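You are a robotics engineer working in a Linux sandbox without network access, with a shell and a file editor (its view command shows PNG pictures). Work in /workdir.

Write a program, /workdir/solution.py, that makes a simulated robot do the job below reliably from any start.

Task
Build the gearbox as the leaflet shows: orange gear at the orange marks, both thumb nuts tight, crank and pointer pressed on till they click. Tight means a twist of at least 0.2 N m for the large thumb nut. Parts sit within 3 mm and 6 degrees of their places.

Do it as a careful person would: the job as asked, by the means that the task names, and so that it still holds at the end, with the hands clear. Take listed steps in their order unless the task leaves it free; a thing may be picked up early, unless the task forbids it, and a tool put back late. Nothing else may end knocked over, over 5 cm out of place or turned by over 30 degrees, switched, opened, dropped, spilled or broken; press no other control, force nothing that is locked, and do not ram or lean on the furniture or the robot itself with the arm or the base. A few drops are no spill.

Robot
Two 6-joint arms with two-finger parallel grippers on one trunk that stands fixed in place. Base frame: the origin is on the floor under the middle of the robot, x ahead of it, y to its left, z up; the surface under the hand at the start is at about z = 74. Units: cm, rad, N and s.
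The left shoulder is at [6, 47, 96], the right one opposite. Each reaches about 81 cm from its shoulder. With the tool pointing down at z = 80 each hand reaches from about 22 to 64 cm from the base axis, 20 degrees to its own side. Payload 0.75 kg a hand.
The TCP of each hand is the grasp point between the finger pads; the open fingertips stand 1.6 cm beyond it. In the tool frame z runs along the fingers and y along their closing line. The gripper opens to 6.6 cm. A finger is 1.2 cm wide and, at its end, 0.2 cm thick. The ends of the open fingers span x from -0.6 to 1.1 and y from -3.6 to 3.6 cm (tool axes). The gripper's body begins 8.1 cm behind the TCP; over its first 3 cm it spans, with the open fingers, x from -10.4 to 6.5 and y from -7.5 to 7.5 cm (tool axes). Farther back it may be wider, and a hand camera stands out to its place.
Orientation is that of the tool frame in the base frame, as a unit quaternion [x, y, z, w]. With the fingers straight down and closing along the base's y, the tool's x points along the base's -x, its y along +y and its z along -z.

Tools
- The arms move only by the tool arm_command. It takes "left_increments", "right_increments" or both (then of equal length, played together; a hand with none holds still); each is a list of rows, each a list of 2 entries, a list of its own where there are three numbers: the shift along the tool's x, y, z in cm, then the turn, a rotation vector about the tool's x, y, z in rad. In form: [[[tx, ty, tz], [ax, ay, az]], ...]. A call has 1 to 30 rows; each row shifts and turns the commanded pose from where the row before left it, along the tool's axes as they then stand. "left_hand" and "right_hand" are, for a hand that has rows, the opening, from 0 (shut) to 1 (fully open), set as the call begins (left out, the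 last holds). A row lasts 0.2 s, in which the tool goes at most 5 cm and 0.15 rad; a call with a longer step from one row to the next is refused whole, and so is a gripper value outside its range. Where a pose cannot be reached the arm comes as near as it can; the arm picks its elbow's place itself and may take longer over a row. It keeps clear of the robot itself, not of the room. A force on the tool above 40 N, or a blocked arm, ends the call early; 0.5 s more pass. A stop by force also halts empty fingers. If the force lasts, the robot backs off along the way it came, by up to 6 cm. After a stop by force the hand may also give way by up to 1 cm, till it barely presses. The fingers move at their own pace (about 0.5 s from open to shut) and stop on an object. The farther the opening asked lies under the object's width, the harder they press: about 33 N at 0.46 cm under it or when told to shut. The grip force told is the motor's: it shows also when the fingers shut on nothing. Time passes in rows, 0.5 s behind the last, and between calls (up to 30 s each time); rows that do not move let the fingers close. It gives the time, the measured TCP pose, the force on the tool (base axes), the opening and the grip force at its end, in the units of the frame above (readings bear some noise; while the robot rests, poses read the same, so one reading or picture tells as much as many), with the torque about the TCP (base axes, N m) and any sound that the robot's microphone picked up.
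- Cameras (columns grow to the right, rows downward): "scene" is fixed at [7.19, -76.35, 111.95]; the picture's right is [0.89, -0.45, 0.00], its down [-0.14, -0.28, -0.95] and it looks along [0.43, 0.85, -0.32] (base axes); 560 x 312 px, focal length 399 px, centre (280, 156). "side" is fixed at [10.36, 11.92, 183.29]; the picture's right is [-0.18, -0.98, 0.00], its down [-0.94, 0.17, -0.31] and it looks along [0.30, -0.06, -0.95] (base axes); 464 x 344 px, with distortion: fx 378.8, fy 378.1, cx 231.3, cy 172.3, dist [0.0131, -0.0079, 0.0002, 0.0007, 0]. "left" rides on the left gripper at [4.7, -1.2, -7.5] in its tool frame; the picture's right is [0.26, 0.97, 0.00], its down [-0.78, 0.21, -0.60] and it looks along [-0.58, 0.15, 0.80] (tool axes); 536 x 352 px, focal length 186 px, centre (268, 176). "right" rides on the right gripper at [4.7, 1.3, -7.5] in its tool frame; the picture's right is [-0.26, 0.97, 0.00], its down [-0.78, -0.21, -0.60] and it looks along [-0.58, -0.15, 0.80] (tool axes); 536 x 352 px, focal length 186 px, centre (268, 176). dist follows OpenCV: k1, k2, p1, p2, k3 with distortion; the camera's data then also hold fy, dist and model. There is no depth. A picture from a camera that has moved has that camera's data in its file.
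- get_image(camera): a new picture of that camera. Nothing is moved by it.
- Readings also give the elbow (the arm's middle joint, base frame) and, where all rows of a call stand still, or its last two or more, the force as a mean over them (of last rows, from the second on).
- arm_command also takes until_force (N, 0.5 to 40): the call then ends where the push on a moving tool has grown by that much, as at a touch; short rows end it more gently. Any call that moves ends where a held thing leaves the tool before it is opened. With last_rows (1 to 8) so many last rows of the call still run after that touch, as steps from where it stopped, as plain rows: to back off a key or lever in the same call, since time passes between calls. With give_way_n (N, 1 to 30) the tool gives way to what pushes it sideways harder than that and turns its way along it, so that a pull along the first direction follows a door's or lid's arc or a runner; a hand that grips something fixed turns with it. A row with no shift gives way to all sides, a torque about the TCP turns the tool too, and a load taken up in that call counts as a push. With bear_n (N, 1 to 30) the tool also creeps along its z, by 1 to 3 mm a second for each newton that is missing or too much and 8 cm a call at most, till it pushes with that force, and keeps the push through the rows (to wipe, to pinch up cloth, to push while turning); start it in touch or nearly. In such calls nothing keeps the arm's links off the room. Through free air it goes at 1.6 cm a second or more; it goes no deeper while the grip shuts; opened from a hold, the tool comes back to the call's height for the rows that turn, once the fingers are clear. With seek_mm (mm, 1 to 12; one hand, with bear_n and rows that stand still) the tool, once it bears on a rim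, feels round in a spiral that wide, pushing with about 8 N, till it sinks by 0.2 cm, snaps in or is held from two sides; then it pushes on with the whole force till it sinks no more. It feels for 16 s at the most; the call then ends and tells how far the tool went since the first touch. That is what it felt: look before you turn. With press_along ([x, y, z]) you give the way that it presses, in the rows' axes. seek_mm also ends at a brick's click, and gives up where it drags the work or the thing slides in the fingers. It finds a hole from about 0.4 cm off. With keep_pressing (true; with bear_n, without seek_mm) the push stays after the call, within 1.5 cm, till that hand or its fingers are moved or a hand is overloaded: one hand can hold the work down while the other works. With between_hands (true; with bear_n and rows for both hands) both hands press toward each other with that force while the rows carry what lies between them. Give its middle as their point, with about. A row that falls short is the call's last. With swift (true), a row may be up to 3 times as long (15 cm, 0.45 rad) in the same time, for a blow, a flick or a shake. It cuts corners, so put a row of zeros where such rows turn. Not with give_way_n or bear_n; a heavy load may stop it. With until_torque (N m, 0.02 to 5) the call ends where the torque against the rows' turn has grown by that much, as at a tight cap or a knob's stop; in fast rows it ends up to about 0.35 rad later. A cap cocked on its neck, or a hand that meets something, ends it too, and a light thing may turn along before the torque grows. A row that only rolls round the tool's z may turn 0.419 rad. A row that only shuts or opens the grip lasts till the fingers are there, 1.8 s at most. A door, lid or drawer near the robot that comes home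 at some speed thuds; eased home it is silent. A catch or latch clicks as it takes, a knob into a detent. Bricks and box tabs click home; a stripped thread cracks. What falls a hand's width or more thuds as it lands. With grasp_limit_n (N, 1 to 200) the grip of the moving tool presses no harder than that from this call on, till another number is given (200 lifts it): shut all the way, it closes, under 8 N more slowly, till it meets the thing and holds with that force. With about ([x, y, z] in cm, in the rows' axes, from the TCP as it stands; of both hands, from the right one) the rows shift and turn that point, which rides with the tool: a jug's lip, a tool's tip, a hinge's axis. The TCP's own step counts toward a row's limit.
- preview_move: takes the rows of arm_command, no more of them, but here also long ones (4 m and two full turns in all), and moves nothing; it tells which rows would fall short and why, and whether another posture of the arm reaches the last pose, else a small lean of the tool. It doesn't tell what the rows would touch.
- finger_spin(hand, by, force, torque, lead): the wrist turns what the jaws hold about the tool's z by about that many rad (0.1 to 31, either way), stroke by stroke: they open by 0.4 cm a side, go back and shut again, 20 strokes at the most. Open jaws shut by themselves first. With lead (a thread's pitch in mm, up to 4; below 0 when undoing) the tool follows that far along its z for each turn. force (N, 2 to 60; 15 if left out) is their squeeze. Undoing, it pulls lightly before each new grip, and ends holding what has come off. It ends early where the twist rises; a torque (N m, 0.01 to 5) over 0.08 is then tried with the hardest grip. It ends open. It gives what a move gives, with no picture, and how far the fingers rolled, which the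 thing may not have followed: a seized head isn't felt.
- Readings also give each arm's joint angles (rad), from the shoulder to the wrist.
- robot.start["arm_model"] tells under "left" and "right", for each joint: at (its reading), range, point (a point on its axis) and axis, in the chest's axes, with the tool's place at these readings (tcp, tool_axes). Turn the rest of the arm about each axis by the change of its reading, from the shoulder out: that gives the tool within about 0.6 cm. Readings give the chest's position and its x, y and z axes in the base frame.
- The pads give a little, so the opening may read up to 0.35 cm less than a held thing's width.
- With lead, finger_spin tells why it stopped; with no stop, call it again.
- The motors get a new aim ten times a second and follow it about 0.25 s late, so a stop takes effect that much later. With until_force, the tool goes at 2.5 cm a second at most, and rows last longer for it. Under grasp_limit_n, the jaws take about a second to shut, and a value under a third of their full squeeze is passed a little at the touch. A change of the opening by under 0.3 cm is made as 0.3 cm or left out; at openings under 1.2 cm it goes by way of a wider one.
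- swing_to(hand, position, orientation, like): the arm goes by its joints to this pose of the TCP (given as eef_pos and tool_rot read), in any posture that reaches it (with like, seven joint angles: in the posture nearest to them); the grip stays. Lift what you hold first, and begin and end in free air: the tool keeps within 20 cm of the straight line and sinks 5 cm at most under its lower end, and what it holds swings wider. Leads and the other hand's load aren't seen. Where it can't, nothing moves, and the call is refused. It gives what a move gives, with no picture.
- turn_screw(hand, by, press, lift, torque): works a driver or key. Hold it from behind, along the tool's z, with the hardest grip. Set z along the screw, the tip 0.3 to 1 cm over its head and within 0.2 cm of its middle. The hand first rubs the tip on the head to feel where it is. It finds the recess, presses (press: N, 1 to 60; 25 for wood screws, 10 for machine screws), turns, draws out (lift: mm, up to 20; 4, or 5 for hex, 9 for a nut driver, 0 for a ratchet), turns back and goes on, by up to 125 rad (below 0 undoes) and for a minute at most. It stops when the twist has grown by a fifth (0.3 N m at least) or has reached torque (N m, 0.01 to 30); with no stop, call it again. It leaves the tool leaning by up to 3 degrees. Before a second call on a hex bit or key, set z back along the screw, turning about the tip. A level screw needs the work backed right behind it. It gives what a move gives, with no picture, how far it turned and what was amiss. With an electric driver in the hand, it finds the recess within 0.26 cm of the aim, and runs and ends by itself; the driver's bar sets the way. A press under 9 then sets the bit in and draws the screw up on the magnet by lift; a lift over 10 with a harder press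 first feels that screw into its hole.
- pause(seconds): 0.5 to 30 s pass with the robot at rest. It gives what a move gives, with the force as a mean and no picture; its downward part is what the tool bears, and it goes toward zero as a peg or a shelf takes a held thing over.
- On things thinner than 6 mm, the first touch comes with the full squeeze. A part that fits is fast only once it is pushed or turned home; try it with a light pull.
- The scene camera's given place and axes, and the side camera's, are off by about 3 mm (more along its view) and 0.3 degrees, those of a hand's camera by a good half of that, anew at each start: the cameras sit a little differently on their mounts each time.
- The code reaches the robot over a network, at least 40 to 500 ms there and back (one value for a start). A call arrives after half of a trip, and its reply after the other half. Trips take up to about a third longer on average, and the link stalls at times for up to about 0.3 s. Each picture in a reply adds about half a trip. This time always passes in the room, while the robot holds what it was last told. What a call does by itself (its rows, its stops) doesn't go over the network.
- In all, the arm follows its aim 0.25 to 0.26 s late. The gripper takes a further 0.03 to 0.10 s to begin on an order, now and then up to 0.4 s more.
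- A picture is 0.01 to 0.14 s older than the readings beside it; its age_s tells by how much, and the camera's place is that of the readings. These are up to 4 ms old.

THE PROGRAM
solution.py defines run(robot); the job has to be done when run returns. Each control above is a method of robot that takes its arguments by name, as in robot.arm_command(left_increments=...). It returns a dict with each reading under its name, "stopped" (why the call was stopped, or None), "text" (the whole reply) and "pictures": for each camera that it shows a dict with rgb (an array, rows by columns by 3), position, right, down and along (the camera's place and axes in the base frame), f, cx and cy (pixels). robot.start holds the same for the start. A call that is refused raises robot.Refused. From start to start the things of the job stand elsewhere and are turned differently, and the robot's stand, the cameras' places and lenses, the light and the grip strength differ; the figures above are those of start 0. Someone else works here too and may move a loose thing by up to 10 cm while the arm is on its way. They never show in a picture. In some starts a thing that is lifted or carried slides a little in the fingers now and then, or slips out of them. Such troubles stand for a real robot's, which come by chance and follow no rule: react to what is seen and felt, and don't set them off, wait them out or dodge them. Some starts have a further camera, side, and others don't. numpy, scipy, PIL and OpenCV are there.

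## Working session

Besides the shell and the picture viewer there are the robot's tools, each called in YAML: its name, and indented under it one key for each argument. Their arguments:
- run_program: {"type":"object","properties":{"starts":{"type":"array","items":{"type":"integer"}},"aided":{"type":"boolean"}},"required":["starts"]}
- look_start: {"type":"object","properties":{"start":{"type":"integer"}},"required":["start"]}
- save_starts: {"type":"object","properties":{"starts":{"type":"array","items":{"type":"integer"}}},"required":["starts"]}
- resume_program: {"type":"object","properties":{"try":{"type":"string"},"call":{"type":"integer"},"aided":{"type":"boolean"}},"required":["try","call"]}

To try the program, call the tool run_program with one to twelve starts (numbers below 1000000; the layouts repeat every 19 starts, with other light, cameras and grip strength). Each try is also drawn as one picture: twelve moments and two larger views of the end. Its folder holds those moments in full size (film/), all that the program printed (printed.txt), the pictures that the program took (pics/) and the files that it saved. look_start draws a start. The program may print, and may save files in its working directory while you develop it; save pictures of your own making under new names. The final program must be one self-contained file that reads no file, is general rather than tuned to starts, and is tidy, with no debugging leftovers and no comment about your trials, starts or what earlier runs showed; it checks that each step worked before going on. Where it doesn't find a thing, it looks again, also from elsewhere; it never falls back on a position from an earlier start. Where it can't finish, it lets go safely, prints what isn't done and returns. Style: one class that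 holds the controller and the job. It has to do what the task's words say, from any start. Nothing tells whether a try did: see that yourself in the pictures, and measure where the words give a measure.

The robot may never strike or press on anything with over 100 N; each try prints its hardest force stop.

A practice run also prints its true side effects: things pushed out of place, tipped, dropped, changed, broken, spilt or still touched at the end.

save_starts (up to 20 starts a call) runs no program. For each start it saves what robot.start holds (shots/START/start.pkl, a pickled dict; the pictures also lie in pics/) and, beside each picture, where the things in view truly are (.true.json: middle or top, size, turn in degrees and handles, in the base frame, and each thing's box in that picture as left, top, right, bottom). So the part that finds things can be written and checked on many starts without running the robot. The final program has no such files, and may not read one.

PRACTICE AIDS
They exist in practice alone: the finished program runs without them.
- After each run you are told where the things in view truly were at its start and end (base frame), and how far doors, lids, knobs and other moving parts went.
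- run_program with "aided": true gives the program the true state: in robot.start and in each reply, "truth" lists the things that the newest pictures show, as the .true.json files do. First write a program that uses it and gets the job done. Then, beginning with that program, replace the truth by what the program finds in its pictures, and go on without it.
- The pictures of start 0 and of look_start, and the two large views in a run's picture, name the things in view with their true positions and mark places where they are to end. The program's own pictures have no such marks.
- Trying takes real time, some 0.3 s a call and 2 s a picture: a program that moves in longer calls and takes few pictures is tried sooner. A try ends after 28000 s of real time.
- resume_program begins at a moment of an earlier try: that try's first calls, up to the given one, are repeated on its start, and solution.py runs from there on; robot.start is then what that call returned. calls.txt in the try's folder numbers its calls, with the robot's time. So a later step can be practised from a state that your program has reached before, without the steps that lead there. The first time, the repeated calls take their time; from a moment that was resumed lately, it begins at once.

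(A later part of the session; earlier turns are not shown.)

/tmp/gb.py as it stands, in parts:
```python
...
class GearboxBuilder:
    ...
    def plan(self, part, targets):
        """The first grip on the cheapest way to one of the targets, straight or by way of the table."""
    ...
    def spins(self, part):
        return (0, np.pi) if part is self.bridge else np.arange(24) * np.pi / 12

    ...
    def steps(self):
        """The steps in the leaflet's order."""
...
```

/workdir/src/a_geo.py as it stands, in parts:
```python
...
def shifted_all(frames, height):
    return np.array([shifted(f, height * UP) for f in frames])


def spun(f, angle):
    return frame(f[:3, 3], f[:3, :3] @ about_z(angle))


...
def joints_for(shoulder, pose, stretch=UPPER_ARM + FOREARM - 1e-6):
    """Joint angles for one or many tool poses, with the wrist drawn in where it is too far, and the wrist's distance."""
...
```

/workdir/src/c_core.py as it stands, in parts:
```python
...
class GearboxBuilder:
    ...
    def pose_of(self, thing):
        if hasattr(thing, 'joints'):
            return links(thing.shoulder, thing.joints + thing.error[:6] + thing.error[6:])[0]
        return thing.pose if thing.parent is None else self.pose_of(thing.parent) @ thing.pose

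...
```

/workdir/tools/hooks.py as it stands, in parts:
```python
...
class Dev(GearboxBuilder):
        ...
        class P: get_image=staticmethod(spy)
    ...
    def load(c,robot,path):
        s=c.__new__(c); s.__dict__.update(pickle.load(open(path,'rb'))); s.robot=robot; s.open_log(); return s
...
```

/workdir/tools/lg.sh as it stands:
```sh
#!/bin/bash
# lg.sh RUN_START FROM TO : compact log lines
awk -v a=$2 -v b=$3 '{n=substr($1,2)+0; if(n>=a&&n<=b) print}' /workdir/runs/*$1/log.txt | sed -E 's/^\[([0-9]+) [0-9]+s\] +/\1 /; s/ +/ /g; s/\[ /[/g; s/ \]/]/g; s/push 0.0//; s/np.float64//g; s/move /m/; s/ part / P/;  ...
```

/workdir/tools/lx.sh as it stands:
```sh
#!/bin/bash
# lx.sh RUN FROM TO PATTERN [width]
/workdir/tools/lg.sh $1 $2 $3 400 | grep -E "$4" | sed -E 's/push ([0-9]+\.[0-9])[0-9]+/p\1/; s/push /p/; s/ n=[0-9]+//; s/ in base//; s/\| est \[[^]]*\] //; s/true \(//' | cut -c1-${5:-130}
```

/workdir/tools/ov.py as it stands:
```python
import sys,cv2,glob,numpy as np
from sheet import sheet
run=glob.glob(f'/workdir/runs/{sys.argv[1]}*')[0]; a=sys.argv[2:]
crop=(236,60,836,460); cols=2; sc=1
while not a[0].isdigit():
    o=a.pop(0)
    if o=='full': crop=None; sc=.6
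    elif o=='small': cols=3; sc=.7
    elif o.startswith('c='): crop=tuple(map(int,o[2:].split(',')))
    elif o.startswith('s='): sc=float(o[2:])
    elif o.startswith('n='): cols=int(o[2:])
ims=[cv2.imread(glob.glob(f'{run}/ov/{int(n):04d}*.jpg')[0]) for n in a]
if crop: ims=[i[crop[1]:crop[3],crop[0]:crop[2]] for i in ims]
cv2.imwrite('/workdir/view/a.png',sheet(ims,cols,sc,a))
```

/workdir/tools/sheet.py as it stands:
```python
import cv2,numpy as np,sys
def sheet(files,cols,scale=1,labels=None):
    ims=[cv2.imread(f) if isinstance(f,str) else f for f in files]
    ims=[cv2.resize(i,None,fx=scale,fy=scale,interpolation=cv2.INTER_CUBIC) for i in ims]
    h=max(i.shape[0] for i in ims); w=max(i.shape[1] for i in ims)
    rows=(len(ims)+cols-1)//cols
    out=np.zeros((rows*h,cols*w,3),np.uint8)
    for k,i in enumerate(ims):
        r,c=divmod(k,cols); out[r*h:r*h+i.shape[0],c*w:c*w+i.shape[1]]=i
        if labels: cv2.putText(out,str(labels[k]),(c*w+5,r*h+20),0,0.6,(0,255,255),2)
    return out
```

```bash
cd /workdir; python tools/ub.py 0,1,2,3 029_start77 029_start78 029_start79 029_start80 029_start82 029_start83 | sed 's/"Setback: the bearing/"/g' | grep "t " | cut -c1-600
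```

```text
start77 0 grip42 !! arm_co LOSE " slipped out of the finge" REFIT <149B -6.07,0.22,1.58 true 1.8 8°> 6:2.36t 6:2.43t 10:2.53t 10:2.47t 14:2.47t 14:2.46t <204D -6.05,0.02,1.69 true 1.7 4°>
start78 0 grip29 !! arm_co LOSE " slipped out of the finge" grip29 !! arm_co LOSE " slipped out of the finge" REFIT <161B -6.05,0.01,1.76 true 1.8 174°> 6:3.00t 6:2.81t 10:2.97t 10:2.84t 14:2.90t 14:2.66t <216D -6.05,0.02,1.71 true 1.7 175°>
start78 1 grip22 <238B -1.99,-0.03,1.78 true 1.7 1°> 6:2.86t 6:2.79t <260D -2.02,0.02,1.65 true 1.6 1°>
start78 2 grip15 <291B 2.01,-0.09,1.79 true 1.7 3°> 6:2.81t 6:2.75t <309D 2.02,-0.02,1.75 true 1.7 3°>
start78 3 grip29 <339B 5.99,0.01,1.80 true 1.7 1°> 6:2.71t 6:2.77t <357D 6.02,0.02,1.68 true 1.6 1°>
start79 0 grip0 grip8 <171B -5.96,0.02,1.89 true 1.8 0°> 6:2.64t 6:2.61t <193D -5.95,0.00,1.76 true 1.7 3°>
start79 1 grip0 grip8 <247B -1.92,-0.04,1.78 true 1.7 1°> 6:2.55t 6:2.59t <269D -1.93,-0.03,1.74 true 1.6 1°>
start79 2 grip0 grip15 LOSE " is not where it was; try" grip0 grip15 <387B 2.08,-0.34,2.12 true 1.8 4°> 6:3.01t 6:2.93t 10:2.82t 10:2.72t 14:2.65t 14:2.63t <447D 2.00,-0.17,1.75 true 1.6 1°>
start80 1 grip0 grip0 <222B -1.93,-0.06,1.92 true 1.8 1°> 6:2.74t 6:2.75t 10:2.72t 10:2.72t 14:2.67t 14:2.67t <280D -1.94,-0.05,1.74 true 1.7 1°>
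start80 2 grip29 LOSE "Setback: the fingers missed the bearing; tryi" grip29 <324B 2.05,-0.04,1.70 true 1.7 4°> 6:2.58t 6:2.60t <344D 2.06,-0.02,1.67 true 1.7 3°>
start80 3 grip0 LOSE " is not where it was; try" grip0 grip15 <408B 5.99,-0.01,1.87 true 1.7 6°> 6:2.76t 6:2.63t 10:2.57t 10:2.55t <450D 6.01,-0.02,1.67 true 1.6 0°>
start82 0 grip22 grip8 <164B -6.00,-0.02,1.82 true 1.8 1°> 6:2.70t 6:2.70t <186D -6.01,-0.01,1.75 true 1.7 3°>
start82 1 grip22 <218B -2.03,-0.00,1.84 true 1.8 0°> 6:2.78t 6:2.63t <238D -2.01,-0.01,1.77 true 1.7 4°>
start82 2 grip15 grip8 grip8 <344B 2.06,-0.27,2.32 true 1.9 2°> 6:3.11t 6:3.06t 10:2.95t 10:2.84t 14:2.81t 14:2.63t <406D 2.01,-0.09,1.81 true 1.7 4°>
start82 3 grip8 grip15 <463B 6.03,0.03,1.83 true 1.9 2°> 6:2.68t 6:2.73t 10:2.60t 10:2.60t <503D 5.99,0.01,1.77 true 1.7 1°>
start83 0 grip29 !! arm_co LOSE " slipped out of the finge" REFIT <147B -6.03,-0.13,1.80 true 1.7 3°> 6:2.98t 6:2.86t <168D -6.00,-0.04,1.74 true 1.7 3°>
start83 1 grip22 REFIT <200B -2.12,0.30,2.53 true 1.8 7°> 6:2.86t 6:2.83t 10:2.66t 10:2.76t 14:2.49t 14:2.71t 18:2.45t !! arm_co 18:2.64t "The bearing does not sit right; trying again." grip29 !! arm_co LOSE " slipped out of the finge" REFIT LOSE grip36 !! arm_co !! arm_co LOSE " slipped out of the finge" grip22 !! arm_co LOSE " slipped out of the finge" grip22 <393B -1.95,0.04,1.66 true 1.7 3°> 6:2.61t 6:2.53t <413D -1.97,0.02,1.66 true 1.7 3°>
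start83 2 grip8 LOSE " is not where it was; try" grip8 LOSE " is not where it was; try" grip8 <475B 2.06,0.09,1.72 true 1.7 7°> 6:2.60t 6:2.54t <493D 2.02,0.02,1.67 true 1.7 3°>
start83 3 grip8 <546B 5.97,-0.05,1.91 true 1.7 1°> 6:2.74t 6:2.71t 10:2.64t 10:2.63t <588D 6.02,0.01,1.81 true 1.7 1°>
```

```bash
cd /workdir; tools/lx.sh 029_start83 176 200 "REFIT|RELEASE|BEFORE|bear:0.[0-6]|in hand|p2|push" 130; tools/lx.sh 029_start83 278 352 "TAKE|!!|in hand|LOSE|INSPECT|RETRY|REFIT" 150; cd tools; python ov.py 029_start83 small 180 196 200 278 289 292 2>&1 | tail -1; ls ../runs/029_start83/ov | sed -n '55,130p' | sed 's/.jpg//; s/^0*//' | tr '\n' ' '
```

```text
178 in hand [0 -0.03 0.05] [-0.01 -0.01] open 2.46
183 look r bear:0.5
183 REFIT bearing [0 0 0] [0 0 0]
191 mr e[0.4 -0 -0.6] F [6 7 -1] p2.0 P[-1.98 0.04 1.9] [-0 -0]
192 mr e[0.6 0.1 -0] F [6 6 -0] p2.0 P[-1.98 0.05 1.86] [-0 0]
193 mr e[1.2 0.5 0.1] F [7 8 -2] p2.0 P[-2.01 0.13 1.83] [0 -0]
194 mr e[1.1 0.6 0.3] F [4 5 -3] p2.0 P[-2 0.13 1.82] [-0 -0]
195 mr e[0.6 0.2 0.9] F [6 6 -0] p2.0 P[-2 0.07 1.87] [-0 -0]
196 RELEASE bearing [-1.92 -0.02 1.86] axis [-0.029 0.086] | [49.1, 1.9, 76.3], 11, [75.7, 77.0])
200 look r bear:0.0
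200 BEFORE SEAT bearing [-2.12 0.3 2.53] axis [-0.021 0.075] | [49.2, 1.9, 76.2], 7, [75.6, 76.7])
278 RETRY bearing lost False stayed False
278 TAKE bearing right cost 1.48 grip 29.0 final True at [49.8 1.3 76.9] tilt 5
289 in hand [-0.05 -0.03 -0.04] [-0.01 0.02] open 2.46
290 !! arm_command stopped in row 6 (right hand): the arm was blocked; the commanded pose is now the measured one {'stopped in row 6 (right hand)': 't
290 LOSE bearing
294 REFIT bearing [0 0 0] [0 0 0]
294 LOSE bearing
294 RETRY bearing lost True stayed False
303 INSPECT bearing [46.7 3 75.1] -> [([46.5, 2.9, 75.7], 1, (0.86), True, (0.94))]
303 TAKE bearing right cost 5.95 grip 36.0 final True at [46.5 2.9 75.7] tilt 1
313 in hand [-0.08 -0.04 -0.05] [-0.03 0] open 2.46
314 !! arm_command stopped in row 6 (right hand): the arm was blocked; the commanded pose is now the measured one {'stopped in row 6 (right hand)': 't
316 !! arm_command stopped in row 5 (right hand): the held thing left the tool; the commanded pose is now the measured one {'stopped in row 5 (right h
316 LOSE bearing
316 RETRY bearing lost True stayed False
332 INSPECT bearing [43.1 -0.2 75.1] -> [([45.6, -2.9, 75.8], 2, (0.84), True, (0.96))]
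332 TAKE bearing right cost 1.52 grip 22.0 final True at [45.6 -2.9 75.8] tilt 2
349 in hand [-0.16 -0.03 -0.08] [-0.03 -0.01] open 2.44
350 !! arm_command stopped in row 6 (right hand): the held thing left the tool; the commanded pose is now the measured one {'stopped in row 6 (right h
350 LOSE bearing
350 RETRY bearing lost True stayed False
IndexError: list index out of range
124 127 130 132 134 136 138 145 147 150 152 159 161 168 170 172 175 178 181 183 185 187 189 196 200 202 204 206 213 215 222 224 226 233 240 242 244 251 258 260 262 269 271 278 282 284 286 289 294 297 299 301 303 306 308 310 313 315 321 323 326 328 330 332 335 337 342 349 354 356 358 360 363 365 370 377 
```

```bash
cd /workdir/tools; python ov.py 029_start83 small 189 196 200 202 222 278 289 294 313
```

```text
(no output)
```

View /workdir/view/a.png

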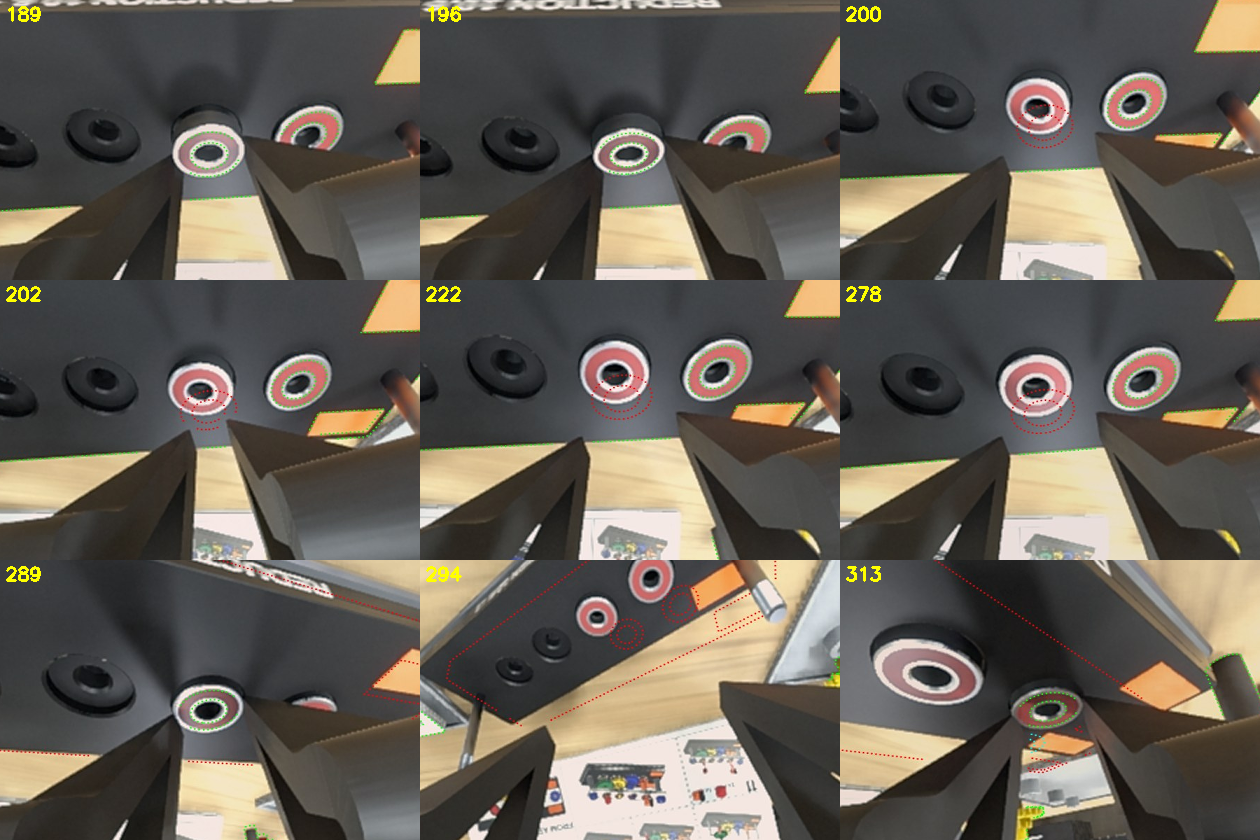

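```bash
cd /workdir; n=$(grep -m1 "=== STEP 10" runs/029_start77/log.txt | sed 's/\[//; s/ .*//'); echo $n; tools/lx.sh 029_start77 $n $((n+22)) "." 130; tools/lx.sh 029_start77 $((n+22)) 3000 "INSPECT|CAND" 130 | head -12;  n=$(grep -m1 "=== STEP 10" runs/029_start83/log.txt | sed 's/\[//; s/ .*//'); echo $n; tools/lx.sh 029_start83 $n $((n+75)) "TAKE|in hand|P\[.* [789]\.|!!|PRINT|look.*:0.[0-4]" 130 | head -40
```

```text
524
524 look r slee:0.1
524 DONE 9 in 71 calls sup 0.07 sleeve [10.2 -0 2.15] axis [-0 0] | [47.1, -3.9, 78.6], 0, [76.1, 81.1])
524 SAVED s10 524
524 === STEP 10 bridge
524 TAKE bridge right cost 5.57 grip 36.0 final True at [52.1 -23.6 75.8] tilt 0
525 mr e[0.7 2.7 1.9] F [2 3 -1]  
526 mr e[8.9 2.1 0] F [1 1 2]  
527 look r slee:0.6
528 mr e[8.9 3 -1] F [1 0 0]  
529 look r slee:0.7
530 mr e[9.1 3.1 -0.2] F [5 1 -2]  
531 look r slee:0.6
532 mr e[9.7 2.6 0.6] F [4 2 -3]  
533 look r slee:0.6
534 mr e[10.2 3 1.5] F [3 1 -2]  
535 look r slee:0.7
536 mr e[14.1 4 13.4] F [2 1 1]  
537 mr e[12.8 4.1 10.9] F [2 0 1]  
538 mr e[12.7 3.4 10.2] F [2 0 0]  
539 mr e[13 3 10.1] F [2 0 -0]  
540 look r slee:0.5
541 mr e[13.1 3.4 10] F [2 1 0]  
542 mr e[12.6 3.8 9.7] F [3 1 0]  
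543 mr e[12.7 3.9 9.7] F [3 1 -1]  
544 mr e[14 3.9 10.8] F [2 0 0]  
552 CAND bridge [([51, -24], 0.76), ([62, 14], 0.09)]
556 INSPECT bridge [50.9 -24.2 75.6] -> [([50.8, -23.6, 75.8], 0, (0.77), True, (0.85))]
576 CAND bridge [([42, -26], 0.21)]
584 INSPECT bridge [42.3 -25.6 75.6] -> []
592 CAND bridge [([43, -24], 0.67)]
600 INSPECT bridge [42.6 -24.1 75.6] -> []
638 CAND bridge [([51, -22], 0.4), ([38, -22], 0.19)]
646 INSPECT bridge [50.6 -22.4 75.6] -> []
654 INSPECT bridge [38 -21.8 75.6] -> []
692 CAND bridge [([42, -24], 0.34), ([45, 38], 0.04)]
700 INSPECT bridge [42.4 -24 75.6] -> []
738 CAND bridge [([50, -23], 0.31)]
886
886 look r yell:0.6 slee:0.2 brid:0.3
886 TAKE bridge right cost 0.45 grip 0.0 final True at [55.4 -29 75.8] tilt 1
890 look r slee:0.3 brid:0.5 bear:0.0 bear:0.0
892 look r brid:0.5 bear:0.0 bear:0.0
894 look r brid:0.5 bear:0.0 bear:0.0
898 look r brid:0.5 bear:0.0
901 look r brid:0.5 bear:0.0 bear:0.0
901 in hand [-0.12 -0.01 -0.15] [-0 0] open 3.52
955 PRINT Setback: the bridge did not go over the studs; trying again.
```

```bash
cd /workdir/tools; cat > t_pl.py <<'EOF'
from hooks import *
b=Dev.__new__(Dev); b.__dict__.update(pickle.load(open(sys.argv[1],'rb'))); k=int(sys.argv[2]); st=b.steps()[k]; p=[p for p in st.parts if p.seat is None][0]
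T=np.array([b.pose_of(b.base)@spun(st.seat,a) for a in b.spins(p)]); P=b.plan(p,shifted_all(T,.2))
print(P.hand.name,P.cost,P.final,np.degrees(P.grip.tilt)); print(P.take); print(joints_for(P.hand.shoulder,P.take)); print(b.pose_of(p)); print(b.pose_of(b.base))
EOF
python t_pl.py ../runs/029_start77/s10.pkl 10; python - <<'EOF'
import pickle
st=pickle.load(open('/workdir/shots/1/start.pkl','rb')); print(st['arm_model']['right']['range'])
EOF
grep -n "def joints_for" -A32 ../src/a_geo.py; python ov.py 029_start77 full 540 556; cp ../view/a.png ../view/b.png;  python ov.py 029_start83 full 890 901 903 905
```

```text
right 5.5696920664799885 True 36.0
[[  0.074  -0.996  -0.052  52.135]
 [ -0.806  -0.09    0.585 -24.   ]
 [ -0.587  -0.002  -0.81   77.226]
 [  0.      0.      0.      1.   ]]
(array([ 0.235,  0.793,  1.479,  0.801,  0.942, -1.938]), np.float64(48.574235325910934))
[[ -0.09   -0.996  -0.002  52.103]
 [  0.996  -0.09    0.001 -23.615]
 [ -0.001  -0.002   1.     75.324]
 [  0.      0.      0.      1.   ]]
[[ 0.11   0.994  0.002 46.293]
 [-0.994  0.11   0.001  6.383]
 [ 0.    -0.002  1.    73.995]
 [ 0.     0.     0.     1.   ]]
[[-3.05433, 3.05433], [-1.81514, 1.22173], [0.0, 0.0], [0.03491, 3.10669], [-3.05433, 3.05433], [-1.8326, 2.19911], [-3.05433, 3.05433]]
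116:def joints_for(shoulder, pose, stretch=UPPER_ARM + FOREARM - 1e-6):
117-    """Joint angles for one or many tool poses, with the wrist drawn in where it is too far, and the wrist's distance."""
118-    x, y, z = np.moveaxis(pose[..., :3, 3] - WRIST * pose[..., :3, 2] - shoulder, -1, 0)
119-    distance = np.sqrt(x ** 2 + y ** 2 + z ** 2)
120-    drawn = np.minimum(distance, stretch)
121-    bend = np.arccos(np.clip((drawn ** 2 - UPPER_ARM ** 2 - FOREARM ** 2) / (2 * UPPER_ARM * FOREARM), -1, 1))
122-    lean = np.arccos(np.clip(z / drawn, -1, 1)) - np.arctan2(FOREARM * np.sin(bend), UPPER_ARM + FOREARM * np.cos(bend))
123-    heading = np.arctan2(y, x)
124-    c, s, cos, sin = (f(angle)[..., None] for angle in (heading, lean + bend) for f in (np.cos, np.sin))
125-    outward, across = c * pose[..., 0, :3] + s * pose[..., 1, :3], c * pose[..., 1, :3] - s * pose[..., 0, :3]
126-    under, along = cos * outward - sin * pose[..., 2, :3], sin * outward + cos * pose[..., 2, :3]
127-    return np.stack([heading, lean - ELBOW_BEND, bend + ELBOW_BEND, np.arctan2(across[..., 2], under[..., 2]),
128-                     np.arccos(np.clip(along[..., 2], -1, 1)), np.arctan2(along[..., 1], -along[..., 0])], -1), distance
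129-
130-
131-def sag(shoulder, q, push):
132-    """How far the arm's weight and a push of the fingertips bend each joint away from its command."""
133-    tool, points, axes = links(shoulder, q)
134-    torque = np.zeros((6, 3))
135-    for point, force, carriers in ((points[2], -7.4 * UP, 2), (points[3], -8 * UP, 3), (apply(tool, FINGERTIP), -.5 * UP - push, 6)):
136-        torque[:carriers] += np.cross(point - points[:carriers], force)
137-    return (torque * axes).sum(1) / STIFFNESS
138-
139-
140-def leaning(heading, tilt):
141-    """The tool's orientation with level closing line, the fingers leaning toward a heading."""
142-    return about_z(heading) @ about_y(-tilt) @ DOWN
143-
144-
145-# ---------------------------------------------------------------- solids
146-
147-def ring(radius, centre=(0, 0), count=24):
148-    angle = np.arange(count) * 2 * np.pi / countTraceback (most recent call last):
  File "/workdir/tools/ov.py", line 12, in <module>
    ims=[cv2.imread(glob.glob(f'{run}/ov/{int(n):04d}*.jpg')[0]) for n in a]
                    ~~~~~~~~~~~~~~~~~~~~~~~~~~~~~~~~~~~~~~~~^^^
IndexError: list index out of range
```

View /workdir/view/a.png

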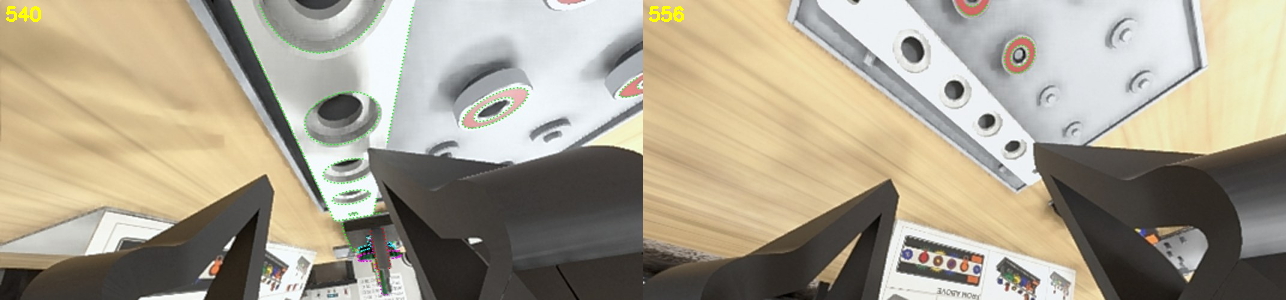

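View /workdir/view/b.png

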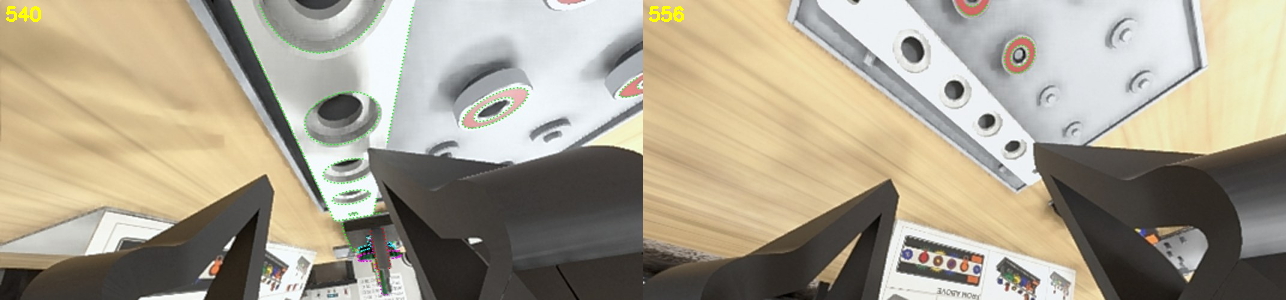

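```bash
cd /workdir; wc -l src/*.py tools/*.py; cat tools/dev_full.py; cat tools/hooks.py
```

```text
   398 src/a_geo.py
   132 src/b_shapes.py
   319 src/c_core.py
   142 src/d_motion.py
   330 src/e_find.py
   163 src/f_plan.py
   233 src/g_hand.py
   346 src/h_job.py
    58 tools/arm.py
     5 tools/build.py
     7 tools/cal9.py
    83 tools/dev.py
     9 tools/dev_full.py
    64 tools/exp_all.py
    41 tools/exp_insert.py
   203 tools/geo.py
   120 tools/hooks.py
    30 tools/insp.py
    25 tools/off.py
    14 tools/ov.py
    15 tools/plot.py
    11 tools/sheet.py
     3 tools/sub.py
    34 tools/sv.py
    16 tools/t_bore.py
    13 tools/t_find.py
    18 tools/t_insp.py
     4 tools/t_pl.py
    18 tools/t_vert.py
    17 tools/t_vote.py
    19 tools/ub.py
     6 tools/up.py
    77 tools/vis.py
  2973 total
import sys; sys.path.insert(0,'/workdir/tools')
from hooks import *
def run(robot):
    b=Dev(robot); b.get_ready(); b.report(); b.save('s0'); b.run_steps()
    if b.crank.seat is not None:
        try:
            st=b.steps()[15]; nut=[n for n in b.nuts if np.allclose(n.seat,st.seat)][0]; b.log('RECHECK'); b.tighten(nut,st.seat)
        except Exception as e: b.log('recheck failed',repr(e))
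    b.withdraw(); b.other('scene'); b.log('END')
from off import *
import os
import builtins
def _print(*a,**k):
    if 'file' not in k and getattr(Dev,'me',None): Dev.me.log('PRINT',*a)
    builtins.print(*a,**k)
gb.print=_print
class Dev(GearboxBuilder):
    def __init__(s,robot):
        super().__init__(robot); s.ncall=0; s.npic=0; s.truth={}; s.moves=[]; s.t0=time.time(); s.open_log(); s.keep(robot.start)
    def open_log(s): Dev.me=s; s.f=open('log.txt','a'); os.makedirs('ov',exist_ok=True)
    def log(s,*a): print(f'[{s.ncall} {s.reply["time"]:.0f}s]',*a,file=s.f,flush=True)
    def keep(s,r):
        if r.get('truth'):
            s.truth=r['truth']; A=s.__dict__.setdefault('seen',[])
            for t in s.truth: A[:]=[u for u in A if u['name']!=t['name'] or np.linalg.norm(np.subtract(u['centre'],t['centre']))>1]+[t]
    def call(s,tool,**k):
        r=super().call(tool,**k); s.ncall+=1; s.keep(r)
        extra={a:b for a,b in r.items() if not any(a.startswith(p) for p in('left_','right_','chest','left joints','right joints')) and a not in('time','text','pictures','truth','stopped','stops so far') and len(a)<36}
        if r['stopped'] or extra or 'out of reach' in r['text'] or tool not in('arm_command','swing_to'): s.log('  !!',tool,r['stopped'],extra,'OUT OF REACH'*('out of reach' in r['text']))
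        return r
    def follow(s,hand,path,opening=None,**o):
        e=hand.error[:6]+hand.error[6:]; r=super().follow(hand,path,opening,**o)
        goal=links(hand.shoulder,np.array(path[-1])-e)[0]; at=links(hand.shoulder,hand.joints)[0]
        extra=''
        part=hand.held or getattr(s,'pressed',None)
        if part and part.pose is not None and s.base.pose is not None:
            B=inverse(s.pose_of(s.base))@s.pose_of(part); extra=f'part {B[:3,3].round(2)} {B[:2,2].round(2)}'
        elif np.any(o.get('push',0)): extra=f'tip {apply(inverse(s.pose_of(s.base))@s.pose_of(hand),FINGERTIP).round(2)}'
        if getattr(s,'nut',None) and np.any(o.get('push',0)):
            extra+=f' twist {hand.twist} dq6 {(joints_for(hand.shoulder,hand.command)[0]-hand.joints)[5]:.3f} open {hand.opening}'
            if len(path)<5:
                s.keep(s.robot.get_image(camera=hand.name)); s.ncall+=1; t=s.true_of(s.nut); bt=s.true_of(s.base)
                extra+=f' nut {t and (t["yaw"],t["centre"])} base {bt and bt["yaw"]}'
        s.log(f'  move {hand.name[0]} n={len(path)} err',((at-goal)[:3,3]*10).round(1),'F',hand.force.round(0),'push',np.linalg.norm(o.get('push',0)),extra)
        return r
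    def photograph(s,hand):
        real=s.robot.get_image
        def spy(**k): r=real(**k); s.keep(r); s.raw=r['pictures'][hand.name]; return r
        class P: get_image=staticmethod(spy)
        rb=s.robot; s.robot=P
        try: v=super().photograph(hand)
        finally: s.robot=rb
        s.ncall+=1; s.npic+=1; v.raw=s.raw['rgb'][:v.free.shape[0]].copy(); v.gain=hand.gain.copy(); return v
    def look(s,hand):
        v=super().look(hand); cv2.imwrite(f'ov/{s.ncall:04d}.jpg',overlay(s,v),[1,88])
        s.log(f'  look {hand.name[0]}',' '.join(f'{t.name[:4]}:{t.support:.1f}' for t in s.in_view(v,32) if t.support is not None and (t.support<.75 or t is hand.held)))
        return v
    def inspect(s,kind,place,shift=0.):
        before=s.missing(kind); s.got=[]; state=pickle.dumps({k:v for k,v in s.__dict__.items() if k not in('robot','f','raw','reply','got')}); t0=time.process_time(); super().inspect(kind,place,shift)
        os.makedirs('insp',exist_ok=True); pickle.dump(dict(state=state,name=before[0].name,place=place,views=[pack(v) for v in s.got],truth=s.seen if hasattr(s,'seen') else [],hands={h.name:h.error for h in s.hands}),open(f'insp/{s.ncall:04d}.pkl','wb')); s.got=None
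        s.log('INSPECT',before[0].name,place.round(1),'->',[(apply(s.pose_of(p),kind.centre).round(1).tolist(),round(np.degrees(tilt_of(p.pose))),round(p.found.value,2),p.found.rests,p.support and round(p.support,2)) for p in before if p.pose is not None].__repr__().replace('np.float64',''))
    def view_of(s,*a,**k):
        v=super().view_of(*a,**k)
        if getattr(s,'got',None) is not None: s.got.append(v)
        return v
    def candidates(s,views,kind):
        C=super().candidates(views,kind); s.log('CAND',s.missing(kind)[0].name,[(c.centre[:2].round().astype(int).tolist(),round(float(sum(list(c.values.values())[:3])),2)) for c in C[:len(s.missing(kind))+5]])
        if len(views)>8 and not os.path.exists('survey.pkl'): pickle.dump(dict(state=pickle.dumps({k:v for k,v in s.__dict__.items() if k not in('robot','f','raw','reply','got')}),views=[pack(v) for v in views],truth=getattr(s,'seen',[])),open('survey.pkl','wb'))
        return C
    def report(s):
        out=[]
        for name,L in groups(s).items():
            for t in [t for t in getattr(s,'seen',[]) if t['name']==name]:
                E=[(np.linalg.norm((apply(s.pose_of(p),p.shape.centre)-t['centre'])[:2]),k) for k,p in enumerate(L) if p.pose is not None]
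                d,k=min(E,default=(9,0)); p=L[k]
                if d>2.5: out.append(f'MISSING {name} {t["centre"]} t{t["tilt"]}')
                elif p is not s.base and (d>.9 or abs(np.degrees(tilt_of(p.pose))-t['tilt'])>7 or abs(apply(p.pose,p.shape.centre)[2]-t['centre'][2])>.6): out.append(f'OFF {name} {(apply(p.pose,p.shape.centre)-t["centre"]).round(1)} tilt {np.degrees(tilt_of(p.pose)):.0f}/{t["tilt"]}')
        s.log('REPORT',out,'cpu',round(time.process_time())); print(out,'calls',s.ncall,'cpu',round(time.process_time()),'missing',[p.name for p in s.missing()],'leaflet',s.leaflet is not None)
    def take(s,part,plan):
        s.log('TAKE',part.name,plan.hand.name,'cost',round(plan.cost,2),'grip',np.degrees(plan.grip.tilt).round(),'final',plan.final,'at',apply(s.pose_of(part),part.shape.centre).round(1),'tilt',round(np.degrees(tilt_of(s.pose_of(part)))))
        super().take(part,plan); G=plan.grip.frame@part.pose; s.log('  in hand',G[:3,3].round(2),G[:2,2].round(2),'open',plan.hand.opening)
    def refit(s,view,part,poses):
        a=part.pose; super().refit(view,part,poses); s.log('  REFIT',part.name,(part.pose-a)[:3,3].round(2),np.degrees(turn_vector(part.pose[:3,:3]@a[:3,:3].T)).round())
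    def work(s,put,aim,twist,wiggle,*a,**k):
        s.log('  work',twist,round(wiggle,2)); return super().work(put,aim,twist,wiggle,*a,**k)
    def seat_bearing(s,b,seat): s.tell(b,'BEFORE SEAT'); super().seat_bearing(b,seat)
    def drive_bearing(s,b,seat): s.tell(b,'BEFORE SEAT'); super().drive_bearing(b,seat)
    def touch(s,plan,place): s.log('  TOUCH',plan.hand.name,'tilt',round(np.degrees(np.arccos(-plan.like[2,2])))); return super().touch(plan,place)
    def press(s,put,*a,**k):
        s.pressed=put.part
        try: return super().press(put,*a,**k)
        finally: s.pressed=None; s.tell(put.part,'PRESSED')
    def tamp(s,plan,place,forces,wiggle=0.):
        s.log('  TAMP',list(forces),wiggle,'tilt',round(np.degrees(np.arccos(-plan.like[2,2])))); super().tamp(plan,place,forces,wiggle)
    def plan_strokes(s,nut,seat):
        S=super().plan_strokes(nut,seat); s.log('strokes',S.hand.name,np.degrees([S.grip.tilt,S.first,S.sweep]).round()); s.nut=nut; return S
    def lose(s,part): s.log('LOSE',part.name); super().lose(part)
    def let_go(s,put,*a,**k): s.tell(put.part,'RELEASE'); super().let_go(put,*a,**k)
    def done(s,step): return any(p.seat is not None and np.allclose(p.seat,step.seat,atol=.1) for p in step.parts)
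    def stayed_on_seat(s,put):
        lost=put.part.pose is None; r=super().stayed_on_seat(put); s.log('RETRY',put.part.name,'lost',lost,'stayed',r); return r
    def run_steps(s,until=99,only=None):
        import traceback
        try:
            for k,step in enumerate(s.steps()[:until]):
                if s.done(step) or only and k not in only: continue
                n=s.ncall; s.log('=== STEP',k,step.parts[0].name); s.nut=None; s.fit(step)
                p=[p for p in step.parts if p.seat is step.seat][0]; s.tell(p,f'DONE {k} in {s.ncall-n} calls sup {p.support and round(float(p.support),2)}'); s.save(f's{k+1}')
        except Exception: s.log(traceback.format_exc()); print('FAILED step',k,traceback.format_exc()[-200:])
    def other(s,cam,tag=''):
        r=s.robot.get_image(camera=cam); s.ncall+=1; s.keep(r); P=r['pictures'][cam]; cv2.imwrite(f'ov/{s.ncall:04d}_{cam}.jpg',P['rgb'][...,::-1],[1,92]); return P
    def true_of(s,part):
        name=[n for n,L in groups(s).items() if any(p is part for p in L)]
        T=[t for t in s.truth if name and t['name']==name[0]]
        if not T: return None
        c=apply(s.pose_of(part),part.shape.centre); t=min(T,key=lambda t:np.linalg.norm(c-t['centre']))
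        return t
    def tell(s,part,tag=''):
        t=s.true_of(part); P=s.pose_of(part); B=inverse(s.pose_of(s.base))@P
        s.log(tag,part.name,'in base',B[:3,3].round(2),'axis',B[:2,2].round(3),'| est',apply(P,part.shape.centre).round(2),'| true',t and (t['centre'],t['tilt'],t['foot_top_z']))
    def save(s,name):
        d={k:v for k,v in s.__dict__.items() if k not in('robot','f','raw','got')}; pickle.dump(d,open(f'{name}.pkl','wb')); s.log('SAVED',name,s.ncall)
    @classmethod
    def load(c,robot,path):
        s=c.__new__(c); s.__dict__.update(pickle.load(open(path,'rb'))); s.robot=robot; s.open_log(); return s
def pack(v): return dict(hand=v.hand.name,joints=v.joints,camera=v.camera,raw=v.raw,gain=v.gain,f=v.f,centre=v.centre,free=np.packbits(v.free>0),shape=v.free.shape)
def unpack(b,d):
    v=Record(hand=[h for h in b.hands if h.name==d['hand']][0],joints=d['joints'],camera=d['camera'],rgb=(d['raw'][:d['shape'][0]]*d['gain']).astype(np.float32),f=d['f'],centre=d['centre'])
    v.maps=colour_maps(v.rgb); v.masks=colour_masks(v); v.free=(np.unpackbits(d['free'])[:d['shape'][0]*d['shape'][1]].reshape(d['shape'])*255).astype(np.uint8); return v
```

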